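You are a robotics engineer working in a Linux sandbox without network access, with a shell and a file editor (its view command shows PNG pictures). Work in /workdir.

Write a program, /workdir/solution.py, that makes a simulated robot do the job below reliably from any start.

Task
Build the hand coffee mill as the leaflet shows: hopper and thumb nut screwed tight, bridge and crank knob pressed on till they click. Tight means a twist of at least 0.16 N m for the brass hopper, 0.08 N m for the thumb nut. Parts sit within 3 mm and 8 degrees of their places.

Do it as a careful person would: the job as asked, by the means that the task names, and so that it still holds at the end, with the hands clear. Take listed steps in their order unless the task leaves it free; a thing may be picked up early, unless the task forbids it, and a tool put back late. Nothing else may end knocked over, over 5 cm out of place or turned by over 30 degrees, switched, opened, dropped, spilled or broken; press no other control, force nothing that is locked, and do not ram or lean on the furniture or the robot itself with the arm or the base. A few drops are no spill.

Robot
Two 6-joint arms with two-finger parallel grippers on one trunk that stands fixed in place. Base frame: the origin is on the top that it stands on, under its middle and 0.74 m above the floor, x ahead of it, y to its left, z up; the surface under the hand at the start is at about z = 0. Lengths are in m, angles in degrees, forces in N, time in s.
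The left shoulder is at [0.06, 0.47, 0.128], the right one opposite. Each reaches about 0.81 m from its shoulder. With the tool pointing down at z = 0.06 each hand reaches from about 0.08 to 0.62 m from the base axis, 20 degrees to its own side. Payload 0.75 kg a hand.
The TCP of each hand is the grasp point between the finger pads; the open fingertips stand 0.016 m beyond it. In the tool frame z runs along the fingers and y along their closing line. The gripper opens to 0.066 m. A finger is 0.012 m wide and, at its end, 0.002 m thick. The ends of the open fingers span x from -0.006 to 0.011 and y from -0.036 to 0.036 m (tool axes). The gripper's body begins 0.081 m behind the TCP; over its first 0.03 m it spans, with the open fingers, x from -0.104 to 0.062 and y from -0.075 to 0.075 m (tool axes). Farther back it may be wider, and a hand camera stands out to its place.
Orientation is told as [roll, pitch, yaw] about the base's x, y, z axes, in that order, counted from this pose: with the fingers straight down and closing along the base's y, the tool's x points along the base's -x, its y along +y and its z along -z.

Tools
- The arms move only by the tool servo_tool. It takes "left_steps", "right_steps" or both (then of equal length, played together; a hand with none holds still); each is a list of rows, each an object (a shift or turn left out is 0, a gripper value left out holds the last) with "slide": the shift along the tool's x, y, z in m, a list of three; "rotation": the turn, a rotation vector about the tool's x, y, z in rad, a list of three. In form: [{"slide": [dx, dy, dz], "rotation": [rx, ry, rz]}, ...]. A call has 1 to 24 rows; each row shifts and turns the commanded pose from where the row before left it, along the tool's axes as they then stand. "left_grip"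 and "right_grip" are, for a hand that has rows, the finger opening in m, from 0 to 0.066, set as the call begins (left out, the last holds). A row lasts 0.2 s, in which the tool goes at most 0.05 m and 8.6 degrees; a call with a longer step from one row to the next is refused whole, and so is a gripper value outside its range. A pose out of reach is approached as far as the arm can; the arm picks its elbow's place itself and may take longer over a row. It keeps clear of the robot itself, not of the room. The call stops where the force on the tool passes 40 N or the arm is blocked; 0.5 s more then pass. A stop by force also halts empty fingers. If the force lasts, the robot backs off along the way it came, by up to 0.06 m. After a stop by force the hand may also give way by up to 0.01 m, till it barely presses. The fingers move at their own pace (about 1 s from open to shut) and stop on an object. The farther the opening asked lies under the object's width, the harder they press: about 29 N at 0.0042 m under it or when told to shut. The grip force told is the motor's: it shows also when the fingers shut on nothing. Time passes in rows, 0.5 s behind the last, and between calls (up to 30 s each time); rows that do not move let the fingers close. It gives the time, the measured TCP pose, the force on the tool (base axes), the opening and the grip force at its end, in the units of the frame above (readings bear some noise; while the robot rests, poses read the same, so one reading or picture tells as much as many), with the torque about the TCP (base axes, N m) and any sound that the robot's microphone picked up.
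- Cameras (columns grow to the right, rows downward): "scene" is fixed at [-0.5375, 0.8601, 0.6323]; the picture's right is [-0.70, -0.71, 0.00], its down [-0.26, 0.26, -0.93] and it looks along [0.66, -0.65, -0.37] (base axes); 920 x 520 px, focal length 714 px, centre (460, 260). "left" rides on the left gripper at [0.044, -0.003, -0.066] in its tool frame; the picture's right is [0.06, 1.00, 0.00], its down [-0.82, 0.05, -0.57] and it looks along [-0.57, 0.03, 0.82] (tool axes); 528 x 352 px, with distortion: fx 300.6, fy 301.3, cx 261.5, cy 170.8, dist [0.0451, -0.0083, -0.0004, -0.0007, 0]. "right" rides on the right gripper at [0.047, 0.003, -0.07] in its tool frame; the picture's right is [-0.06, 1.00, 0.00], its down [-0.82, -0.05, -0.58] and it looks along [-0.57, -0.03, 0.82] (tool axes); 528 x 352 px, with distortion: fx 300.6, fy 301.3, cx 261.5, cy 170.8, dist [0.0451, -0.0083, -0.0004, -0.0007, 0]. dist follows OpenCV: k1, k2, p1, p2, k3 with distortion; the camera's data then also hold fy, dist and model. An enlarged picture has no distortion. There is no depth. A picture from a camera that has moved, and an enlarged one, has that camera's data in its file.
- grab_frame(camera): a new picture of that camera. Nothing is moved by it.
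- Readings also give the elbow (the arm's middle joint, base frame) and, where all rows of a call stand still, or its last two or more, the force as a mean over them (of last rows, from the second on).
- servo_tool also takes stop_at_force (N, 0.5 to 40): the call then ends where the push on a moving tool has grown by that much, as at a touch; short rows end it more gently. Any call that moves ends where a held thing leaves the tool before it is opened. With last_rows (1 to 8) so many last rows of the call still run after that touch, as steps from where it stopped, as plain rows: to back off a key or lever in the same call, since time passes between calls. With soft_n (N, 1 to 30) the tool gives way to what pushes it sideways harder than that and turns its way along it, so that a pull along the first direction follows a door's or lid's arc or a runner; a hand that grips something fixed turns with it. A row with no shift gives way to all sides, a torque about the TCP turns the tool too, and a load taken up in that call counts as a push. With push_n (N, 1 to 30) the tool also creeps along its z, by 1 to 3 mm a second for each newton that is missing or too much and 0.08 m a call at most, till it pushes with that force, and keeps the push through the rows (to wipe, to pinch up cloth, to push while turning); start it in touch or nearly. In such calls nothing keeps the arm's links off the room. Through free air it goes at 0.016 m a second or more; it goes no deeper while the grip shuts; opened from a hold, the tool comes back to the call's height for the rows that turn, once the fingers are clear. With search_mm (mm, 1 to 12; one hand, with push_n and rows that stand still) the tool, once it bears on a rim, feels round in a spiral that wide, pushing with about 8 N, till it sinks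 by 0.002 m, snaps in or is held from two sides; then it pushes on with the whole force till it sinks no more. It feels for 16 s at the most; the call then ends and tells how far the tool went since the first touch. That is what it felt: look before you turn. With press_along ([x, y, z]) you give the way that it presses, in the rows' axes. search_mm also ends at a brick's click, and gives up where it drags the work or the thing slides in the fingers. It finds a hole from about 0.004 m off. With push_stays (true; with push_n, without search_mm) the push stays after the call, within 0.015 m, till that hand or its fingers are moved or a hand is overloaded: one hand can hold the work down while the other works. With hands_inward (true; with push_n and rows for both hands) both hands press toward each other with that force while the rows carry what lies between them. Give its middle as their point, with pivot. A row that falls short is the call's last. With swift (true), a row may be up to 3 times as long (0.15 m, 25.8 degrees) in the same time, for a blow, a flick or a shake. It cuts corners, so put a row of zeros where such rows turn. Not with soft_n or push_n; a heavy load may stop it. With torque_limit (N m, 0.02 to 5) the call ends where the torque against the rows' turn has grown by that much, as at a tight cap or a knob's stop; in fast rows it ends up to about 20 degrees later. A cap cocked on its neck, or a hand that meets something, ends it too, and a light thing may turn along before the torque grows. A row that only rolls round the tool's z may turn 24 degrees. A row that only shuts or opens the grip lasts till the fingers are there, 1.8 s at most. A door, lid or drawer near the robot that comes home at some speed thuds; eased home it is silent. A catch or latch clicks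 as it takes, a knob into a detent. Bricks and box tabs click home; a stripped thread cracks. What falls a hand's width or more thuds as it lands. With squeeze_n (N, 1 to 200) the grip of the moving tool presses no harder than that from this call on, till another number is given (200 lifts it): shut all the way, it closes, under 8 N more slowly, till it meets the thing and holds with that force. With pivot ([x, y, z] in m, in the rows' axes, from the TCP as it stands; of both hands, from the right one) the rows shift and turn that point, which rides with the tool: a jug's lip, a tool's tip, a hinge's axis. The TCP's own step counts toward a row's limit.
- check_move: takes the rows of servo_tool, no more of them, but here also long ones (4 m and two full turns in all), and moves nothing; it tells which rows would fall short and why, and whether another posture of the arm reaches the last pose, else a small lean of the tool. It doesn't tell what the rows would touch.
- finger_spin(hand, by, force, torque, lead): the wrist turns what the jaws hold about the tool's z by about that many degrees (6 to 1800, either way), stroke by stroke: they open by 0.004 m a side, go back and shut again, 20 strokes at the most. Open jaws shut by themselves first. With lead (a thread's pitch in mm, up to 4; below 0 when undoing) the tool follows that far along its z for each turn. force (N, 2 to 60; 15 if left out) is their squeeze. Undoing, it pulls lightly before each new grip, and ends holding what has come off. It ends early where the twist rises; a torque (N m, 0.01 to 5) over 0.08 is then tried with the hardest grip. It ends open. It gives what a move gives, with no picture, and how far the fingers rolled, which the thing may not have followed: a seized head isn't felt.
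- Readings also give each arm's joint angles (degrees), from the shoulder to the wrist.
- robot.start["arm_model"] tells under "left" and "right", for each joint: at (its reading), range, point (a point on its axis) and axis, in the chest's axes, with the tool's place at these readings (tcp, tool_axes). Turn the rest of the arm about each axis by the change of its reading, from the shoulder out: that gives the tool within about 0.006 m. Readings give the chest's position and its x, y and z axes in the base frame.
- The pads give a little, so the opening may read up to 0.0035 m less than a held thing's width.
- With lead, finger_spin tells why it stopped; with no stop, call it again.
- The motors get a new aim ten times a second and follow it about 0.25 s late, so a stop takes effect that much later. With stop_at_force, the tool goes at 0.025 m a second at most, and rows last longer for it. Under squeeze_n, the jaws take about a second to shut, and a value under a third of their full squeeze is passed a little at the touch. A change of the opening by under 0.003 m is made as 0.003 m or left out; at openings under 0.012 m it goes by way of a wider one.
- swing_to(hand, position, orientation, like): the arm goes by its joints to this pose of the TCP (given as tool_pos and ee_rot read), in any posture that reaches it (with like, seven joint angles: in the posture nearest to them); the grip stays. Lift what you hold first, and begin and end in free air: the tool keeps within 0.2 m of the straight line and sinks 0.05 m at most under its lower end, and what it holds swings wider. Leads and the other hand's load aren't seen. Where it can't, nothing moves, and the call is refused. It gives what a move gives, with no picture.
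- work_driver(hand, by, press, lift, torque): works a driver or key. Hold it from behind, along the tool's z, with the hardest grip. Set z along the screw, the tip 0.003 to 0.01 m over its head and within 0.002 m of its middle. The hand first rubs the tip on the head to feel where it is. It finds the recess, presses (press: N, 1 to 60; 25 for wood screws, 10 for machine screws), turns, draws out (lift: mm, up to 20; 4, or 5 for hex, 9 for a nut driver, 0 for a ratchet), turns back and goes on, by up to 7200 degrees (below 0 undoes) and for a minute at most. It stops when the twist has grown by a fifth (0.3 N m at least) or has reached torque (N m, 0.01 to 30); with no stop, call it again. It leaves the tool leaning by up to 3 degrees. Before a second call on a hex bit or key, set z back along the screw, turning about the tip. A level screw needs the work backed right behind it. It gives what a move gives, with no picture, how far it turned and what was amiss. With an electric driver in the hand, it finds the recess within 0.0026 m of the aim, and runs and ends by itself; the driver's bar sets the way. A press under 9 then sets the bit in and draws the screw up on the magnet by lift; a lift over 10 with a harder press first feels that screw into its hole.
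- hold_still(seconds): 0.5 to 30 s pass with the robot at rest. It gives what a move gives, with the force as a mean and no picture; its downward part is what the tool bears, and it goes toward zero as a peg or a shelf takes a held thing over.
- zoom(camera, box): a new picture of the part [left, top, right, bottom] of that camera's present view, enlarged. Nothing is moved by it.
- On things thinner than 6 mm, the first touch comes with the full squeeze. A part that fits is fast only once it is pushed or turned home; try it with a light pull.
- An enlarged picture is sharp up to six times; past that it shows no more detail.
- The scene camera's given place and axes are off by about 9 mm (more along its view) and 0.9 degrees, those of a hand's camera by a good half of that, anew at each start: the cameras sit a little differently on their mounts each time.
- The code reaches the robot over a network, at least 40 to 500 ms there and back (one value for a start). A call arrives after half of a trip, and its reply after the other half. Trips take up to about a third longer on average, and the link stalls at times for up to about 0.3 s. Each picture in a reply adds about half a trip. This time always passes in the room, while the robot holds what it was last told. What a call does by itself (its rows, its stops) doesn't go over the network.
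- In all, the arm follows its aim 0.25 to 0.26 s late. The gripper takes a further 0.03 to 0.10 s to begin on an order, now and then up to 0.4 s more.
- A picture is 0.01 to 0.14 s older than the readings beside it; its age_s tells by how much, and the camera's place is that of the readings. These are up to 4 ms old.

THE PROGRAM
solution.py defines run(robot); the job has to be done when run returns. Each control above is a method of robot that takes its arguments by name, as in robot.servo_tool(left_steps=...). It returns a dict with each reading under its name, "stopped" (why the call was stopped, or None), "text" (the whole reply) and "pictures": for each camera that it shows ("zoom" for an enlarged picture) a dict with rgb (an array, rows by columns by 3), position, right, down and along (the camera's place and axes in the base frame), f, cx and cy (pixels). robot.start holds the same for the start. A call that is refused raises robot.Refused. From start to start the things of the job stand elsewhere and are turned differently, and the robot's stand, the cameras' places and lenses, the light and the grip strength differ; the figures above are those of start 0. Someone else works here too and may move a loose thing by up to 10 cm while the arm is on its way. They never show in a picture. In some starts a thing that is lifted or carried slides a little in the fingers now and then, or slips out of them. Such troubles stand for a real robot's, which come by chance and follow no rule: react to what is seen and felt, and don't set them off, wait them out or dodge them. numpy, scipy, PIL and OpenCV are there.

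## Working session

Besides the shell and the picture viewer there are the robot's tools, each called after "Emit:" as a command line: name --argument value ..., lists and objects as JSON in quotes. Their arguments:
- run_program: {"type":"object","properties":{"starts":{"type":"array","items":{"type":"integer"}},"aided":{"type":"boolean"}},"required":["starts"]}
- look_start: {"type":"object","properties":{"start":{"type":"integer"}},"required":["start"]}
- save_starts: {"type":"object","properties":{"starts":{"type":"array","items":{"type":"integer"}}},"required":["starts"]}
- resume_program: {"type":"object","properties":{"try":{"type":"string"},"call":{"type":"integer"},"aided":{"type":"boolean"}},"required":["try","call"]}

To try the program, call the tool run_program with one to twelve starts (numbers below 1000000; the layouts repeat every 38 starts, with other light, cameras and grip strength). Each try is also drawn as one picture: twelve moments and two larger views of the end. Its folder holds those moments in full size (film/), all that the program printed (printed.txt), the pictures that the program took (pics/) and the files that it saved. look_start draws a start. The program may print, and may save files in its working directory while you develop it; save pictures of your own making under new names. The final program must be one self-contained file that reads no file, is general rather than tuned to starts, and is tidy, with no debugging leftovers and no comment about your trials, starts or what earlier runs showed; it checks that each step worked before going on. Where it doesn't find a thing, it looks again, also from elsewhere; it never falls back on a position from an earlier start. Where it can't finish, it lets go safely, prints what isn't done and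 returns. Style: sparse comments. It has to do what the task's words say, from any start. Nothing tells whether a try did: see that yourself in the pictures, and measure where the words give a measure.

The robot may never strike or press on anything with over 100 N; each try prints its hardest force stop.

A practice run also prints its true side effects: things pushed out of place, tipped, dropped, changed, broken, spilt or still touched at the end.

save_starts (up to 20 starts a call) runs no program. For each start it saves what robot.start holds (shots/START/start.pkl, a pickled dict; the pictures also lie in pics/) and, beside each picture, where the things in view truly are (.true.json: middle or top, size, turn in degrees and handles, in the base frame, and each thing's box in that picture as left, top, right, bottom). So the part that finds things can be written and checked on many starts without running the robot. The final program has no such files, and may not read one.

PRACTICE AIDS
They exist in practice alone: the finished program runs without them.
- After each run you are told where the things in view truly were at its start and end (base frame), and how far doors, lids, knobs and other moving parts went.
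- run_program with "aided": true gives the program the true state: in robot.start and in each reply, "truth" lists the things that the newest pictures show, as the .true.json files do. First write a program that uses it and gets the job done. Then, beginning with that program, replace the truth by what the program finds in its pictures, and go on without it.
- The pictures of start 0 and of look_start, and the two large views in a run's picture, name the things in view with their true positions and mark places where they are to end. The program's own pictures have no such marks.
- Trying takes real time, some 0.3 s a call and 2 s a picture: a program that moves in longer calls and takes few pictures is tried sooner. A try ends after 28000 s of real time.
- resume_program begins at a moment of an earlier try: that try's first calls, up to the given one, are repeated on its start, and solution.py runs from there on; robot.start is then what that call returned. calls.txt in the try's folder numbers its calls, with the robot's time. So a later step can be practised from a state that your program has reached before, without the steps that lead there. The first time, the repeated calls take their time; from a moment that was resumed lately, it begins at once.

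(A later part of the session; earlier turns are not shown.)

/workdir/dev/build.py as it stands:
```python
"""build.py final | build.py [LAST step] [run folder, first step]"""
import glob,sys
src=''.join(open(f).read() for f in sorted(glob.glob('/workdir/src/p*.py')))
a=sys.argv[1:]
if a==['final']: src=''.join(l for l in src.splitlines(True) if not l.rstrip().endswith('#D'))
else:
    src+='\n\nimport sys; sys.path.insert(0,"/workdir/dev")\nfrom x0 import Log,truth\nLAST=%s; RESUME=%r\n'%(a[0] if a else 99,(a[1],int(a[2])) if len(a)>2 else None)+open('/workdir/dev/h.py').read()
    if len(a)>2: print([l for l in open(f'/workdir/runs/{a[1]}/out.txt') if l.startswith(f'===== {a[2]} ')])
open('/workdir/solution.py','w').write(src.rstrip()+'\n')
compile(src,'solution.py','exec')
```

```bash
cd /workdir && cat > dev/o.sh <<'E'
#!/bin/bash
# o.sh RUNFOLDER FROMSTEP TOSTEP [grep -v pattern]
awk -v a=$2 -v b=$3 '/^=====/{s=$2} s>=a&&s<=b' /workdir/runs/$1/out.txt | grep -v "${4:-^$}" | awk '{ if ($0 ~ /^ / || $0 ~ /^(at grip|gap|over|gate|down|push|pressed|drawer|slide)/) printf " |%s", $0; else printf "\n%s", $0 } END {print ""}' | sed 's/  */ /g; s/-0\.0\([] ]\)/0\1/g' | cut -c1-${W:-900}
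E
chmod +x dev/o.sh; dev/o.sh 040_start14 0 2 | cut -c1-700 | head -60
```

```text
===== 0 finding the case call 0 t 0
fingers left 0.98 [0.5 7.5 0.6 -0.3 0.3 0.0]
fingers left 0.98 [0.05 0.07 -0.32 -0.20 0.10 -0.16]
fingers right 0.97 [-4.6 1.8 11.3 0.0 0 0.1]
fingers right 0.98 [-0.04 -0.06 0.07 0.02 -0.03 -0.17] | see#11 case 0.78 405 | misfit 0 | see#13 case 0.79 400 [0.05 0.49 -0.20 -0.08 0.20 -0.08] | misfit 1 | see#15 case 0.82 443 [0.8 -1.5 -1.2 -0.3 0.1 -0.1] | misfit 2 | see#17 case 0.80 447 [0.12 -0.08 0.56 0.17 0.14 -0.04] | misfit 2 | see#20 case 0.80 437 [0.19 -0.23 -0.01 -0.14 -0.04 -0.10] | misfit 1 | see#23 case 0.82 394 [-0.38 0.47 0.52 0.11 -0.08 0.00] | misfit 3 | see#26 case 0.80 418 | misfit 0 | see#28 case 0.84 410 [-1.5 0.6 0.3 0.3 0.3 -0.1] | misfit 1 | see#30 case 0.83 443 [-3.1 -2.0 -2.5 -0.1 0.5 0.1] | misfit 4 | see#33 case 0.80 445 [-0.39 0.45 0.46 -0.13 0.25 0.15] | misfit 2 | see#36 case 0.79 446 [0.15 0.07 0.13 0.01
===== 1 finding the parts call 41 t 48
board [356.3 263.8 -1.3] -0.25 [441.7 348.4 8.5]
try drawer 0.79 [241.8 271.8 27.3] | see#65 drawer 0.75 | see#65 bearing 0.25 | see#65 bearing 0.25 | see#65 cone burr 0.190 
examined drawer 0.75 (drawer [260.9 270.6 27.6] 0.55)
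try hopper 0.71 [400.2 250.9 41.3] | see#67 hopper 0.65 | see#67 bearing 0.190 | see#67 bearing 0.190 | see#67 cone burr 0.36 | see#69 hopper 0.66 | see#69 bearing 0.170 | see#69 bearing 0.170 | see#69 cone burr 0.25 | see#71 hopper 0.70 | see#71 bearing 0.180 | see#71 bearing 0.180 | see#71 cone burr 0.220 
examined hopper 0.70 (hopper [400.2 251.6 40.2] 0.51)
try ring burr 0.88 [493.0 234.2 21.4] | see#73 ring burr 0.87 | see#73 bearing 0.220 | see#73 bearing 0.220 | see#73 cone burr 0.43 
examined ring burr 0.87 (ring burr [493.3 233.2 21.7] 0.34)
try bearing 0.97 [169.1 213.7 4.7] | see#75 bearing 0.86 | see#75 cone burr 0.32 
examined bearing 0.86 (bearing [169.3 214.3 4.4] 0.32)
try bearing 0.96 [222.3 183.6 11.8] | see#77 bearing 0.93 | see#77 cone burr 0.36 
examined bearing 0.93 (bearing [221.3 183.9 13.6] 179.9)
try cone burr 0.85 [475.0 390.4 20.0] | see#79 cone burr 0.70 
examined cone burr 0.70 (cone burr [474.8 390.4 20.3] 0.26)
board [366.0 -255.6 -1.5] 3.0 [530.0 -280.0 3.0]
try lid 0.89 [264.9 -261.7 14.7] | see#104 lid 0.86 | nut end 0.82 0.00 | see#104 thumb nut 0.080 | see#104 crank knob 0.210 | see#104 spacer 0.140 
examined lid 0.86 (lid [265.4 -261.8 14.4] 0.028)
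try bridge 0.86 [153.8 -158.4 7.4] | see#106 bridge 0.86 | nut end 0.97 1.27 | see#106 thumb nut 0.40 | see#106 crank knob 0.61 | see#106 spacer 0.28 
examined bridge 0.86 (bridge [155.2 -157.9 7.1] 0.112)
try crank 0.82 [329.5 -198.7 25.2] | see#108 crank 0.79 | nut end -0.44 -0.31 | see#108 thumb nut 0.160 | see#108 crank knob 0.48 | see#108 spacer 0.25 
examined crank 0.79 (crank [330.4 -197.3 23.9] 0.077)
try thumb nut 0.99 [362.5 -304.7 8.4] | nut end 0.85 -0.120 | see#110 thumb nut 0.74 | see#110 crank knob 0.35 | see#110 spacer 0.230 
examined thumb nut 0.74 (thumb nut [358.3 -305.0 16.9] 0.26)
try crank knob 0.87 [414.8 -381.1 24.8] | see#112 crank knob 0.81 | see#112 spacer 0.130 
examined crank knob 0.81 (crank knob [414.6 -382.0 25.7] 0.197)
try spacer 0.87 [77.1 -299.6 6.2] | see#114 spacer 0.80 
examined spacer 0.80 (spacer [78.0 -298.9 4.1] 10.5)
===== 2 placing the case call 114 t 137 | see#116 case 0.83 404 [-0.09 -0.15 -0.02 -0.01 -0.07 -0.00] | misfit 0
grip case 1.75 (0.00 0.065 [60.3 40.1 50.5 -1.2 88.4 4.2]) | see#118 case 0.82 284 [0.29 -0.65 0.72 -0.02 0.02 0.01] |at grip [0.44 -0.15 0.63] |gap 52.1 |slide [-134.2 7.2 0.0 0.0 0.0 -0.1] |slide [1.3 0 0.0 0.0 0.0 47.6] |slide [-3.5 -0.7 0.0 0.0 0.0 1.0] |slide [-3.5 -0.7 0.0 0.0 0.0 1.0] |slide [-3.5 -0.7 0.0 0.0 0.0 1.0] | see#132 case 0.60 397 [-0.8 2.1 0.4 -0.1 0.1 -1.9] | misfit 1 | see#134 case 0.66 407 [2.1 0.1 -0.8 0.2 -1.3 -4.4] | misfit 110 | see#136 case 0.60 441 [-0.68 0.73 0.15 0.12 0.36 -1.12] | misfit 14 | see#138 case 0.61 402 [0.8 0.1 0.8 0.1 -0.2 -1.9] | misfit 21 | see#142 case 0.60 401 [-0.40 -0.57 -0.20 0.05 -0.05 0.45] | misfit 2 | see#144 case 0.65 397 [0.71 -0.41 -
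grip case 0.93 (0.00 0.065 [73.8 28.4 70.7 -1.1 80.1 3.1]) | see#152 case 0.72 311 [-0.62 0.14 0.19 -0.02 -0.02 -0.30] |at grip [-0.25 0.10 -0.81] |gap 52.6 |slide [-2.5 -2.4 0.0 0.0 0.0 0.3] |slide [-2.5 -2.4 0.0 0.0 0.0 10.2] |slide [-2.6 -1.8 0.0 0.0 0.0 -0.1] |slide [-2.6 -1.8 0.0 0.0 0.0 -0.1] |slide [-2.6 -1.8 0.0 0.0 0.0 -0.1] | see#163 case 0.58 408 [-0.1 1.2 -0.1 0 0 -2.4] | misfit 0 | see#165 case 0.65 397 [0.8 -0.1 -0.4 0.1 -0.7 -2.8] | misfit 35 | see#167 case 0.58 409 [0.1 -0.5 -0.3 -0.2 0.0 -2.1] | misfit 22 | see#169 case 0.58 394 [-0.1 -0.5 0.2 0.0 0.1 -3.9] | misfit 85 | see#173 case 0.60 399 [-0.1 0.2 0.2 0 0.1 -2.9] | misfit 54 | see#175 case 0.66 401 [0.2 1.0 -0.2 0.4 -0.
grip case 1.00 (0.000 0.065 [74.0 28.2 71.0 -1.1 79.9 -8.9]) | see#185 case 0.70 305 [0.07 0.47 0.37 0.09 -0.03 -0.43] |at grip [-0.19 -1.12 0.25] |gap 52.2 |slide [-0.4 -2.1 0.0 0.0 0.0 0.3] |slide [-0.4 -2.1 0.0 0.0 0.0 7.8] |slide [0.4 -2.0 0.0 0.0 0.0 0.8] |slide [0.4 -2.0 0.0 0.0 0.0 0.8] |slide [0.4 -2.0 0.0 0.0 0.0 0.8] | see#199 case 0.57 410 [0.6 -0.5 -0.5 -0.3 -0.1 -1.9] | misfit 2 | see#201 case 0.66 396 [-0.25 0.03 0.48 0.12 -0.28 -1.08] | misfit 7 | see#203 case 0.58 411 [0.4 0.7 0.6 0.1 0 -3.9] | misfit 52 | see#205 case 0.59 392 [1.0 0.1 0.5 0.1 -0.2 -2.6] | misfit 37 | see#209 case 0.60 396 [-0.2 -0.1 0.5 -0.3 0 -4.6] | misfit 110 | see#211 case 0.70 416 [0.9 0.4 -0.2 0.1 -0.
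grip case 1.05 (0.00 0.065 [74.0 28.2 70.9 -1.1 79.9 -5.3]) | see#221 case 0.78 311 [-0.24 0.55 0.37 0.25 0.06 -0.81] |at grip [-0.50 0.73 -0.81] |gap 52.1 |slide [0.8 -1.9 0.0 0.0 0.0 0.7] |slide [0.8 -1.9 0.0 0.0 0.0 19.7] |slide [1.21 -1.24 0.00 0.00 0.00 0.63] |slide [1.21 -1.24 0.00 0.00 0.00 0.63] |slide [1.21 -1.24 0.00 0.00 0.00 0.63] | see#233 case 0.78 416 [-0.6 1.8 0.4 0.1 0.2 -8.8] | misfit 2 | see#235 case 0.84 396 [-0.01 -0.28 -0.00 0.19 -0.15 -0.09] | misfit 2 | see#237 case 0.79 407 [0.86 0.28 0.23 0.10 -0.25 0.08] | misfit 4 | see#239 case 0.76 402 [0.11 0.35 0.05 0.31 0.08 -0.05] | misfit 2 | see#243 case 0.80 396 [0.15 -0.21 0.05 -0.07 -0.00 0.95] | misfit 14 | see#245 cas
grip case 1.01 (0.00 0.065 [74.1 28.1 71.1 -1.1 79.9 4.6]) | see#255 case 0.80 308 [-0.44 0.25 0.40 0.20 0.05 -0.19] |at grip [-1.2 0 -2.2] |gap 52.2 |slide [1.4 -3.8 0.0 0.0 0.0 0.2] |slide [1.4 -3.8 0.0 0.0 0.0 9.2] |slide [0.14 -1.29 0.00 0.00 0.00 0.90] |slide [0.14 -1.29 0.00 0.00 0.00 0.90] |slide [0.14 -1.29 0.00 0.00 0.00 0.90] | see#269 case 0.79 416 [-0.4 1.1 0.2 0.1 0.2 -4.4] | misfit 1 | see#271 case 0.84 393 [0.47 -0.43 -0.05 0.17 -0.19 -0.03] | misfit 3 | see#273 case 0.78 418 [0.40 0.08 0.11 0.07 -0.14 0.07] | misfit 1 | see#275 case 0.76 398 [0.19 -0.08 0.17 0.20 0.06 0.08] | misfit 2 | see#279 case 0.79 396 [-0.09 -0.18 0.11 -0.06 0.06 0.63] | misfit 7 | see#281 case 0.85 40
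!! 285 Trouble: the case will not go to its place.
TRUE case [199.0 1.0] y85 t0 z0..90
```

```bash
cd /workdir && wc -l src/*.py dev/h.py dev/build.py && cat src/p0_base.py src/p4_arm.py
```

```text
    90 src/p0_base.py
   130 src/p1_shape.py
   132 src/p2_parts.py
   170 src/p3_fit.py
   251 src/p4_arm.py
    81 src/p5_calib.py
   124 src/p6_room.py
   199 src/p6a_find.py
   223 src/p7_bench.py
   215 src/p8_hands.py
   496 src/p9_mill.py
    47 dev/h.py
    10 dev/build.py
  2168 total
"""Builds the hand coffee mill: every part is found and steered by fitting its outline in the hand cameras."""
from copy import copy
from functools import lru_cache
from itertools import product

import numpy as np
import cv2
from numpy.lib.stride_tricks import sliding_window_view
from scipy.spatial import ConvexHull
from scipy.spatial.transform import Rotation

MM = 1e-3
DEG = np.pi / 180
EX, EY, EZ = np.eye(3)


# ---------------------------------------------------------------- poses

def unit(v):
    v = np.asarray(v, float)
    return v / (np.linalg.norm(v, axis=-1, keepdims=True) + 1e-12)


def norm(v):
    return float(np.linalg.norm(v))


def wrap(angle, period=2 * np.pi):
    return (angle + period / 2) % period - period / 2


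def rot(vector):
    return cv2.Rodrigues(np.asarray(vector, float))[0]


def rotvec(matrix):
    return Rotation.from_matrix(matrix[:3, :3]).as_rotvec()


def pose(p=(0, 0, 0), turn=None):
    T = np.eye(4)
    T[:3, 3] = p
    if turn is not None:
        turn = np.asarray(turn, float)
        T[:3, :3] = turn if turn.ndim == 2 else rot(turn)
    return T


def inv(T):
    return pose(-T[:3, :3].T @ T[:3, 3], T[:3, :3].T)


def apply(T, points):
    return np.asarray(points) @ T[:3, :3].T + T[:3, 3]


def shifted(T, by):
    return pose(T[:3, 3] + by, T[:3, :3])


def nudged(T, step):
    """Shifts a pose and turns it about its own origin, both in the outer axes."""
    return pose(T[:3, 3] + step[:3], rot(step[3:]) @ T[:3, :3])


def gap_to(A, B):
    return np.r_[B[:3, 3] - A[:3, 3], rotvec(B[:3, :3] @ A[:3, :3].T)]


def squared_up(matrix):
    u, _, v = np.linalg.svd(np.asarray(matrix, float))
    return u @ v


def turn_between(a, b):
    axis = np.cross(unit(a), unit(b))
    return unit(axis) * np.arctan2(norm(axis), unit(a) @ unit(b))


def heading(v):
    return float(np.arctan2(v[1], v[0]))


def level(angle):
    return np.array([np.cos(angle), np.sin(angle), 0.0])


def tilt_of(T):
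    return float(np.arccos(np.clip(T[2, 2], -1, 1)))


# ---------------------------------------------------------------- one arm

FINGERS_DOWN = np.diag([-1.0, 1.0, -1.0])
OPEN = 0.066
TIP = 0.016
SAG = np.array([0, 2.5, 1.95, 6.4, 2.05, 0]) * DEG
PLAY = np.array([0.25, 0.12, 0.1, 0.12, 0.06, 0.32]) * DEG
LOADED_PLAY = np.array([0, 1.2, 1.1, 0, 0, 0]) * DEG
JITTER = np.array([0.07, 0.12, 0.22, 0.2, 0.25, 0.2]) * DEG
GAIN = np.array([43, 265, 227, 10.4, 37, 10.4])
ERROR_SIZES = np.r_[np.array([1.5, 1.2, 1.2, 4, 4, 4]) * DEG, [4 * MM] * 3, [0.45 * DEG] * 3, np.array([1.0, 1.5, 2.0, 2.0]) * DEG]


class Trouble(Exception):
    pass


def hand_turn(facing, lean=0.0):
    """The tool's axes: the camera looks toward `facing`, and the fingers lean that way from straight down."""
    return rot(EZ * facing) @ rot(-EY * lean) @ FINGERS_DOWN


class Arm:
    """Kinematics and motion. Poses are true ones: the errors learnt from pictures are taken into account."""

    def __init__(self, robot, side):
        self.robot, self.side = robot, side
        self.sign = 1 if side == 'left' else -1
        start, used = robot.start, [0, 1, 3, 4, 5, 6]
        model = start['arm_model'][side]
        chest = pose(start['chest position'], squared_up(np.transpose(start['chest axes'])))
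        self.q0 = np.array(model['at'])[used] * DEG
        self.limits = np.array(model['range'])[used] * DEG
        self.pivots = apply(chest, np.array(model['point'])[used])
        self.axes = unit(np.array(model['axis'])[used]) @ chest[:3, :3].T
        self.home = chest @ pose(model['tcp'], squared_up(np.transpose(model['tool_axes'])))
        self.shoulder = self.pivots[1]
        picture = start['pictures'][side]
        self.told_mount = inv(self.home) @ View(picture).told
        self.lens = picture['f'], np.array([picture['cx'], picture['cy']]), np.array(picture['rgb'].shape[1::-1])
        self.errors = np.zeros(16)
        self.q, self.gap, self.twist = self.q0.copy(), start[side + '_finger_gap'], 0.0
        self.lag = np.zeros(6)
        self.drift = np.zeros((6, 2))
        self.drift_doubt = np.tile(np.diag([0.25, 0.1]) ** 2 * DEG ** 2, (6, 1, 1))
        self.aim = self.chain(self.q - SAG * self.load(self.q))[0]
        self.held, self.lost, self.clicked, self.parked, self.busy = None, False, False, False, False

    def chain(self, q):
        R, t = np.eye(3), np.zeros(3)
        axes, pivots = np.empty((6, 3)), np.empty((6, 3))
        for j in range(6):
            axes[j], pivots[j] = R @ self.axes[j], R @ self.pivots[j] + t
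            R = R @ rot(self.axes[j] * (q[j] - self.q0[j]))
            t = pivots[j] - R @ self.pivots[j]
        T = pose(t, R) @ self.home
        return T, np.vstack([np.cross(axes, T[:3, 3] - pivots).T, axes.T]), pivots

    def load(self, q):
        T, J, _ = self.chain(q)
        return J.T @ np.r_[-EZ, 0.1 * T[1, 2], -0.1 * T[0, 2], 0]

    def bend(self, q):
        return self.errors[:6] + np.r_[0, self.errors[12:], 0] * self.load(q)

    def tool(self, q=None):
        q = self.q if q is None else q
        return self.chain(q + self.bend(q))[0]

    @property
    def mount(self):
        return self.told_mount @ pose(self.errors[6:9], self.errors[9:12])

    def invert(self, T, q):
        q = q.copy()
        for _ in range(25):
            now, J, _ = self.chain(q)
            miss = gap_to(now, T)
            if abs(miss).max() < 1e-6:
                return q
            step = np.linalg.solve(J.T @ J + 1e-7 * np.eye(6), J.T @ miss)
            q += step / max(1, abs(step).max() / 0.5)
        return None

    def solve(self, T, near=None):
        """The motor angles for a true pose, or None."""
        if near is None:
            wrist = T[:3, 3] - 0.2 * T[:3, 2] - self.shoulder
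            if norm(wrist) > 0.6:
                return None
            near = np.array([0, 0, 100, 0, 75, 0]) * DEG
            near[0] = wrap(self.q0[0] + self.axes[0, 2] * (heading(wrist) - heading(self.pivots[4] - self.shoulder)))
            seed = self.chain(near)[0]
            near[5] = rotvec(seed.T[:3, :3] @ rot(turn_between(T[:3, 2], seed[:3, 2])) @ T[:3, :3])[2] * (self.axes[5] @ self.home[:3, 2])
            q = self.solve(T, near)
            if q is not None and q[4] + self.errors[4] < 0:
                q = self.solve(T, np.r_[q[:3], q[3] + np.pi, -q[4] - 2 * self.errors[4], q[5] + np.pi])
            return None if q is None else wrap(q)
        q = self.invert(T, near + self.bend(near))
        return None if q is None else q - self.bend(q - self.errors[:6])

    def room(self, q):
        """The least angle left to a joint's end or to a stretched or flipped posture."""
        if q is None:
            return -1.0
        return float(min((q - self.limits[:, 0]).min(), (self.limits[:, 1] - q).min(), q[2] - 27 * DEG, 156 * DEG - q[2], q[4] - 12 * DEG))

    def read(self, reply):
        side = self.side
        if side + '_tool_pos' in reply:
            turn = Rotation.from_euler('xyz', reply[side + '_ee_rot'], degrees=True).as_matrix() @ FINGERS_DOWN
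            q = np.array(reply[side + '_joint angles'])[[0, 1, 3, 4, 5, 6]] * DEG
            fine = self.invert(pose(reply[side + '_tool_pos'], turn), q)
            self.q = fine if fine is not None and abs(fine - q).max() < DEG else q
            self.gap, self.twist = reply[side + '_finger_gap'], -np.array(reply[side + '_torque']) @ turn[:, 2]
            self.clicked |= 'snap' in reply['text'] or 'click' in reply['text']

    def aim_for(self, q, lag, force=None):
        """What to command for the motors to rest at q, pushing with a force."""
        push = 0 if force is None else self.chain(q)[1][:3].T @ force / GAIN
        load = self.load(q)
        return q - SAG * load - self.drift[:, 0] + (PLAY + LOADED_PLAY * abs(load) + self.drift[:, 1]) * lag + push

    def send(self, aims, grip=None, **options):
        """Plays commanded joint angles, one a row. True if the torque limit ended it; any other stop is trouble."""
        rows = []
        for q in aims:
            T = self.chain(q)[0]
            first, gap = self.aim, gap_to(self.aim, T)
            parts = int(max(norm(gap[:3]) / 0.048, norm(gap[3:]) / (8.3 * DEG))) + 1
            for k in range(1, parts + 1):
                goal = nudged(first, gap * k / parts)
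                step, self.aim = inv(self.aim) @ goal, goal
                rows.append({'slide': step[:3, 3].tolist(), 'rotation': rotvec(step).tolist()})
        if grip is not None:
            options[self.side + '_grip'] = float(np.clip(grip, 0, OPEN))
        rows = rows or [{'slide': [0.0, 0.0, 0.0]}]
        for first in range(0, len(rows), 24):
            reply = self.robot.servo_tool(**{self.side + '_steps': rows[first:first + 24]}, **options)
            options.pop(self.side + '_grip', None)
            self.read(reply)
            if reply['stopped'] or 'short' in reply['text']:
                tight = 'torque grew' in reply['text']
                self.aim, self.lag, self.lost = self.chain(self.q if tight else self.aim_for(self.q, 0))[0], np.zeros(6), True
                if tight:
                    return True
                raise Trouble('the %s arm %s' % (self.side, (reply['stopped'] or 'fell short').split(';')[0]))
        return False

    def play(self, path, grip=None, learn=True, force=None):
        """Follows motor angles, leading each joint by its friction, and then takes the lead off so that it rests."""
        aims, before, start = [], self.q, self.q
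        for q in path:
            self.lag = np.clip(self.lag + (q - before) / (0.03 * DEG), -1, 1)
            aims.append(self.aim_for(q, self.lag, force))
            before = q
        lag, self.lag = self.lag, np.zeros(6)
        self.send(aims + aims[-1:] * 2 + [self.aim_for(before, self.lag, force)], grip)
        if learn and force is None:
            self.learn(start, before, lag)

    def learn(self, start, goal, lag):
        """Updates each joint's sag and friction from where it came to rest."""
        miss = self.q - goal
        if self.lost or abs(miss).max() > 1.4 * DEG:
            self.aim, self.lost = self.chain(self.aim_for(self.q, 0))[0], False
            return
        stirred = np.maximum(abs(goal - start), abs(self.q - start)) > 0.1 * DEG
        for j in np.flatnonzero(stirred & (abs(lag) > 0.99)):
            doubt = self.drift_doubt[j] + np.diag([0.04 * DEG + min(0.01 * abs(goal - start).max(), 0.12 * DEG), 0.015 * DEG]) ** 2
            h = np.array([1, -lag[j]])
            gain = doubt @ h / (h @ doubt @ h + JITTER[j] ** 2)
            self.drift[j] += gain * miss[j]
            self.drift_doubt[j] = doubt - np.outer(gain, h @ doubt)

    @staticmethod
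    def timing(rows):
        n = int(np.ceil(rows + min(2.0, 1.5 * rows)))
        speed = np.minimum(np.minimum(np.arange(n) + 0.5, n - 0.5 - np.arange(n)), 2.5)
        return np.cumsum(speed) / speed.sum()

    def straight(self, T, speed):
        q, first = self.q, self.tool()
        gap, path = gap_to(first, T), []
        for s in self.timing(max(norm(gap[:3]) / (0.2 * speed), norm(gap[3:]) / (6.5 * DEG), 0.01)):
            q = self.solve(nudged(first, gap * s), q)
            if self.room(q) < -8 * DEG or (q < self.limits[:, 0]).any() or (q > self.limits[:, 1]).any():
                raise Trouble('a pose is out of reach of the %s arm' % self.side)
            path.append(q)
        return path

    def move(self, T, speed=0.1, grip=None, learn=True, force=None):
        self.play(self.straight(T, speed), grip, learn, force)

    def relax(self):
        self.play([self.q], learn=False)

    def roll(self, to, push=0.0, rate=8, **options):
        """Turns the last joint alone, while the hand pushes down."""
        start, rows = self.q, int(abs(to - self.q[5]) / DEG / rate) + 1
        down = self.solve(shifted(self.tool(), -2 * MM * EZ), start) - start
        lag = np.clip(down / (0.1 * DEG), -1, 1) * (push > 0) * (0, 1, 1, 0, 1, 0)
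        lag[5] = np.sign(to - start[5])
        angles = np.linspace(start[5], to, rows + 1)[1:]
        return self.send([self.aim_for(np.r_[start[:5], angle], lag, -EZ * push) for angle in angles], **options)

    def settle(self, T, within=0.6 * MM, tries=4):
        """Corrects the rest position till the fingertips are that close to the pose."""
        for _ in range(tries):
            if self.miss(T) < within:
                break
            self.move(T, 0.05)

    def miss(self, T):
        gap = gap_to(self.tool(), T)
        return max(norm(gap[:3] * (1, 1, 0.6)), 0.06 * norm(gap[3:]))

    def grip(self, opening):
        self.send([], opening)

    def look(self, target=None, size=None):
        """A picture that just holds a ball of that size at the target; else the whole view."""
        f, centre, full = self.lens
        box = np.r_[0, 0, full]
        if target is not None:
            p = apply(inv(self.tool() @ self.mount), target)
            half = np.clip(f * size / 2 / max(p[2], 0.02), full[1] / 12, full[1] / 2) * np.array([full[0] / full[1], 1])
            middle = np.clip(centre + f * p[:2] / max(p[2], 0.02), half, full - half)
            box = np.r_[middle - half, middle + half]
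        return self.snap(box)

    def snap(self, box):
        view = View(self.robot.zoom(camera=self.side, box=[int(round(v)) for v in box])['pictures']['zoom'])
        q = self.invert(view.told @ inv(self.told_mount), self.q)
        if q is not None and abs(q - self.q).max() < 2 * DEG:
            self.q = q
        view.arm, view.q, view.tool, view.camera = self, self.q, self.tool(), self.camera()
        view.blockers = [(finger_shape(round(self.gap / MM, 1)), view.tool)]
        if self.held:
            view.blockers.append((self.held.kind.shape, view.tool @ self.held.T))
        return view

    def camera(self, q=None):
        return self.tool(q) @ self.mount

    def pose_to_see(self, target, facing, lean, distance):
        turn = hand_turn(facing, lean)
        eye = np.asarray(target) - turn @ self.mount[:3, 2] * distance
        return pose(eye - turn @ self.mount[:3, 3], turn)
```

```bash
cd /workdir && cat src/p7_bench.py
```

```text
# ---------------------------------------------------------------- the bench and what is on it

TILES = [(0.07, 0.3), (0.07, 0.18), (0.2, 0.15), (0.2, 0.27), (0.2, 0.39), (0.33, 0.39), (0.33, 0.27), (0.33, 0.15),
         (0.46, 0.15), (0.46, 0.27), (0.46, 0.39)]
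OUTER_TILES = [(0.1, 0.08), (0.2, 0.08), (0.33, 0.03), (0.46, 0.03), (0.58, 0.03), (0.58, 0.15), (0.58, 0.27), (0.58, 0.39),
               (0.46, 0.51), (0.33, 0.51), (-0.06, 0.15), (-0.06, 0.27)]
LEFT_PARTS = (DRAWER, HOPPER, RING, BEARING, BEARING, CONE, SPINDLE)
RIGHT_PARTS = (LID, BRIDGE, CRANK, NUT, KNOB, SPACER)


class Bench:
    """Knows where things are, and moves the arms among them. Built parts are posed relative to the case."""

    def __init__(self, robot):
        self.arms = self.left, self.right = [Arm(robot, side) for side in ('left', 'right')]
        self.calibration = Calibration(self.arms)
        self.case, self.built, self.loose, self.fixed, self.boards = None, [], [], [], []
        self.room = [box((0, -1.095, 0), (2, 0.5, 2)), box((0, 0, 0), (0.06, 0.06, 1), 0.06)]
        for arm in self.arms:
            foot = arm.shoulder * (1, 1, 0)
            self.room += [box(foot, (0.105, 0.105, 0.022), 0.04), box(foot, (0.07, 0.07, 0.16), 0.07)]
        self.unseen = {self.left: [box((0.3, 0.35, 0), (0.7, 0.35, 0.145))],
                       self.right: [box((0.3, -0.35, 0), (0.7, 0.35, 0.145)), box((0.82, 0, 0), (0.3, 0.7, 0.28))]}

    def other(self, arm):
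        return self.right if arm is self.left else self.left

    def mill(self):
        return [self.case] + [Thing(part.kind, self.case.T @ part.T) for part in self.built] if self.case else []

    def things(self, without=()):
        return [thing for thing in self.loose + self.fixed + ([] if self.case in without else self.mill()) if thing not in without]

    def shapes(self, without=()):
        return [(thing.kind.shape, thing.T) for thing in self.things(without) if thing.kind is not LEAFLET]

    def clutter(self, without=()):
        """All that stands on the table or the boards."""
        return self.room + [solid for thing in self.things(without) for solid in thing.solids] + [
            solid for board in self.boards for solid in board.solids[1:]]

    def space(self, arm, without=()):
        other = self.other(arm)
        balls = [ball for ball in arm_balls(other, other.q) if ball[3] > 0.03] + [np.r_[apply(other.tool(), -0.04 * EZ), 0.05]]
        return Space(self.clutter(without) + [board.solids[0] for board in self.boards] + sum(self.unseen.values(), [])
                     + [box((0, 0, -0.5), (2, 2, 0.5))] + [box(ball[:3], [ball[3]] * 3, ball[3]) for ball in balls])

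    def off_boards(self, points):
        """How far points on the table lie outside the boards; below 0 inside."""
        sides = [(abs(apply(inv(board.T), points)[..., :2]) - (0.14, 0.13)).max(-1) for board in self.boards]
        return np.min(sides + [np.ones(np.shape(points)[:-1])], 0)

    def go(self, arm, goal, grip=None):
        path = None if goal is None else route(arm, self.space(arm), goal, grip)
        if path is None:
            raise Trouble('the %s arm has no free way' % arm.side)
        arm.parked = False
        arm.play(path, grip)

    def park(self, arm):
        if not arm.parked:
            self.go(arm, arm.solve(pose((0.33, 0.39 * arm.sign, 0.26), hand_turn(-0.3 * arm.sign))), None if arm.held else OPEN)
            arm.parked = True

    def visit(self, arm, target, distance, turn=0, lean=0):
        """Brings the camera to a free place from which it sees the target, as near as may be to the one asked for."""
        if not self.other(arm).busy:
            self.park(self.other(arm))
        space, facing = self.space(arm), heading(target - arm.shoulder) + turn * DEG * arm.sign
        options = product((0, 20, -20, 45, -45, 90, -90), (0, 10, -10, 20, -20, 32), (0, 0.03, 0.06, 0.1))
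        for aside, more, farther in sorted(options, key=lambda o: abs(o[0]) / 2 + abs(o[1]) + 400 * o[2]):
            q = arm.solve(arm.pose_to_see(target, facing + aside * DEG, (lean + more) * DEG, distance + farther))
            if arm.room(q) > 3 * DEG:
                balls = arm_balls(arm, q, None if arm.held else OPEN, arm.held)
                if space.clearance(balls) > 0.018 and (balls[:, 2] - balls[:, 3]).min() > 0.082:
                    return self.go(arm, q, None if arm.held else OPEN)
        raise Trouble('the %s arm has no place to look from' % arm.side)

    def learn_fingers(self, arm):
        for gap in (0.02, OPEN):
            arm.grip(gap)
            view = arm.snap([110, 20, 418, 225])
            fingers, view.blockers = view.blockers[0][0].bare(), []
            fit = match(view, fingers, view.tool, stiffness(6 * MM, 0.5 * DEG), 0.016, depths=(0.86, 0.93, 1, 1.07, 1.15))
            say('fingers', arm.side, fit.score, gap_to(view.tool, fit.T) / U)  #D
            self.calibration.add_tips(view, fit)

    def seek_case(self, arm):
        around = self.case.middle if self.case else np.array([0.36, 0, 0.045])
        for turn, distance in ((0, 0.34), (45, 0.34), (-45, 0.4)):
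            self.visit(arm, around, distance, turn)
            view = arm.look()
            fit = find_case(view, around, 0.15)
            note('case', view, fit)  #D
            if fit.score > 0.42 and tilt_of(fit.T) < 15 * DEG:
                self.calibration.new_stand(like_turn(fit.T, self.case.T) if self.case else fit.T)
                self.calibration.add(view, fit)
                self.case = Thing(CASE, self.calibration.case)
                return view, fit
        raise Trouble('the case is not to be seen')

    def sight_case(self, arm, turn=0, lean=0, distance=0.25):
        self.visit(arm, self.case.middle, distance, turn, lean)
        view = arm.look(self.case.middle, 0.2)
        fit = match(view, PLAIN_CASE, self.case.T, FREE, 0.03, depths=(0.93, 1, 1.07))
        note('case', view, fit, self.case.T)  #D
        if fit.score < 0.48:
            return self.seek_case(arm)
        self.calibration.add(view, fit)
        self.case.T = self.calibration.case
        return view, fit

    def face_front(self, sights):
        self.case.T = self.case.T @ pose(turn=EZ * find_front(sights, self.case.T))
        self.calibration.stands[-1][2] = heading(self.case.T[:3, 0])

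    def calibrate(self):
        sights = []
        for arm in self.arms:
            self.learn_fingers(arm)
        for arm in self.arms:
            sights.append(self.seek_case(arm))
            for turn, lean, distance in ((0, 15, 0.28), (55, 10, 0.27), (-50, 5, 0.27), (90, 20, 0.28), (0, -15, 0.25)):
                sights.append(self.sight_case(arm, turn, lean, distance))
        self.face_front(sights + [self.sight_case(self.left)])

    def tile(self, arm, x, y):
        target = np.array([x, y * arm.sign, 0.02])
        self.visit(arm, target, 0.31, 0, np.interp(norm((target - arm.shoulder)[:2]), (0.15, 0.5), (-38, -10)))
        return arm.snap((112, 71, 412, 271))

    def survey(self):
        """Maps both halves of the table. A part that is missed here is searched for when it is needed."""
        for arm, kind, parts in ((self.left, BURR_BOARD, LEFT_PARTS), (self.right, CRANK_BOARD, RIGHT_PARTS)):
            if arm not in self.unseen:
                continue
            views = [self.tile(arm, *place) for place in TILES]
            board = find_board(views, kind, arm.sign)
            if board is None:
                raise Trouble('the %s is not to be seen' % kind.name)
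            beside = Thing(HOLDER, board.T @ HOLDER_PLACE) if arm is self.left else find_leaflet(views, board.T[0, 3] + 0.12)
            if beside is None:
                raise Trouble('the leaflet is not to be seen')
            say('board', board.T[:3, 3] / MM, heading(board.T[:3, 0]) / DEG, beside.T[:3, 3] / MM)  #D
            self.boards.append(board)
            self.fixed.append(beside)
            del self.unseen[arm]
            wanted = [part for part in parts if part is not SPINDLE]
            if arm is self.left:
                self.loose.append(Thing(SPINDLE, beside.T))
            for part in parts:
                if part in wanted:
                    self.pick_out(arm, part, wanted, views)

    def pick_out(self, arm, kind, wanted, views):
        """Looks closely at the likeliest places of a part, and notes whichever wanted part is there."""
        tried = []
        for rolls, least in ((ROLLS[:1], 0.62), (ROLLS, 0.3)):
            for rating, T in find_part(views, kind, rolls, Space(self.clutter())):
                middle = apply(T, kind.middle)
                fresh = all(norm(middle - other) > 0.025 for other in tried) and Space(self.clutter()).distances(middle[None])[0] > 2 * MM
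                if rating > least and fresh and len(tried) < 5:
                    say('try', kind.name, rating, middle / MM)  #D
                    tried.append(middle)
                    thing = self.examine(arm, [kind] + [k for k in wanted if k is not kind and k.size < 0.06], middle)
                    if thing:
                        self.loose.insert(0, thing)
                        wanted.remove(thing.kind)
                        if thing.kind is kind:
                            return thing
        return None

    def examine(self, arm, kinds, middle, known=None):
        """Looks at a place from a few sides, and gives the part that is there, if any."""
        kind, without, best = kinds[0], [known], (0, None, None)
        reach, clutter = max(0.015, 0.25 * kind.size), Space(self.clutter(without))
        place = np.r_[middle[:2], max(middle[2] - kind.height / 2 - 0.012, 0) if known else 0]
        for count, (turn, lean) in enumerate(((0, -5), (55, 5), (-55, 5), (110, 0))):
            self.visit(arm, middle, 0.16 + 0.5 * kind.size, turn, lean)
            view = arm.look(middle, kind.size + 2 * reach)
            for k in kinds:
                fits = best_fits(k, [(view, place, reach)], ROLLS, self.shapes(without))
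                for rating, T in [fit for fit in fits if clutter.distances(apply(fit[1], k.middle)[None])[0] > -3 * MM or place[2]][:1]:
                    T, sure = hole_down(view, T) if k is NUT else (T, True)
                    best = max(best, (rating * (1 if sure else 0.8), k, T), key=lambda item: item[0])
                    note(k.name, view, Fit(T, rating, 0, None))  #D
            if best[0] > 0.66 or best[0] < (0.15, 0.3, 0.38, 0)[count]:
                break
        say('examined', kind.name, best[0], best[1] and (best[1].name, apply(best[2], best[1].middle) / MM, tilt_of(best[2]) / DEG))  #D
        return self.rested(Thing(best[1], tidied(*best[1:]))) if best[0] > 0.45 else None

    def rested(self, thing):
        """Sets a part's height so that it stands on the table or a board, where it nearly does."""
        corners = apply(thing.T, thing.kind.shape.corners)
        low = corners[corners[:, 2] < corners[:, 2].min() + 1.5 * MM].mean(0)
        outside, z = self.off_boards(low), corners[:, 2].min()
        ground = 0.009 * (outside < 0 if abs(outside) > 0.008 else z > 0.004)
        if abs(ground - z) < 0.008:
            thing.T = shifted(thing.T, EZ * (ground - z))
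        return thing

    def arm_for(self, kind):
        return self.left if kind in LEFT_PARTS else self.right

    def locate(self, kind):
        """A fresh look at a loose part: where it was last, else all over the table, beginning near there."""
        arm = self.arm_for(kind)
        known = next((thing for thing in self.loose if thing.kind is kind), None)
        last = known.middle if known else np.array([0.3, 0.25 * arm.sign, 0])
        if known:
            thing = self.examine(arm if last[1] * arm.sign > -0.08 else self.other(arm), [kind], last, known)
            self.loose.remove(known)
            if thing:
                self.loose.insert(0, thing)
                return thing
        places = [(arm, x, y) for arm in self.arms for x, y in TILES + OUTER_TILES if arm is self.left or x < 0.5 or y < 0.1]
        for arm, x, y in sorted(places, key=lambda p: norm(last[:2] - (p[1], p[2] * p[0].sign))):
            thing = self.pick_out(arm, kind, [kind], [self.tile(arm, x, y)])
            if thing:
                return thing
        raise Trouble('the %s is not to be found' % kind.name)
```

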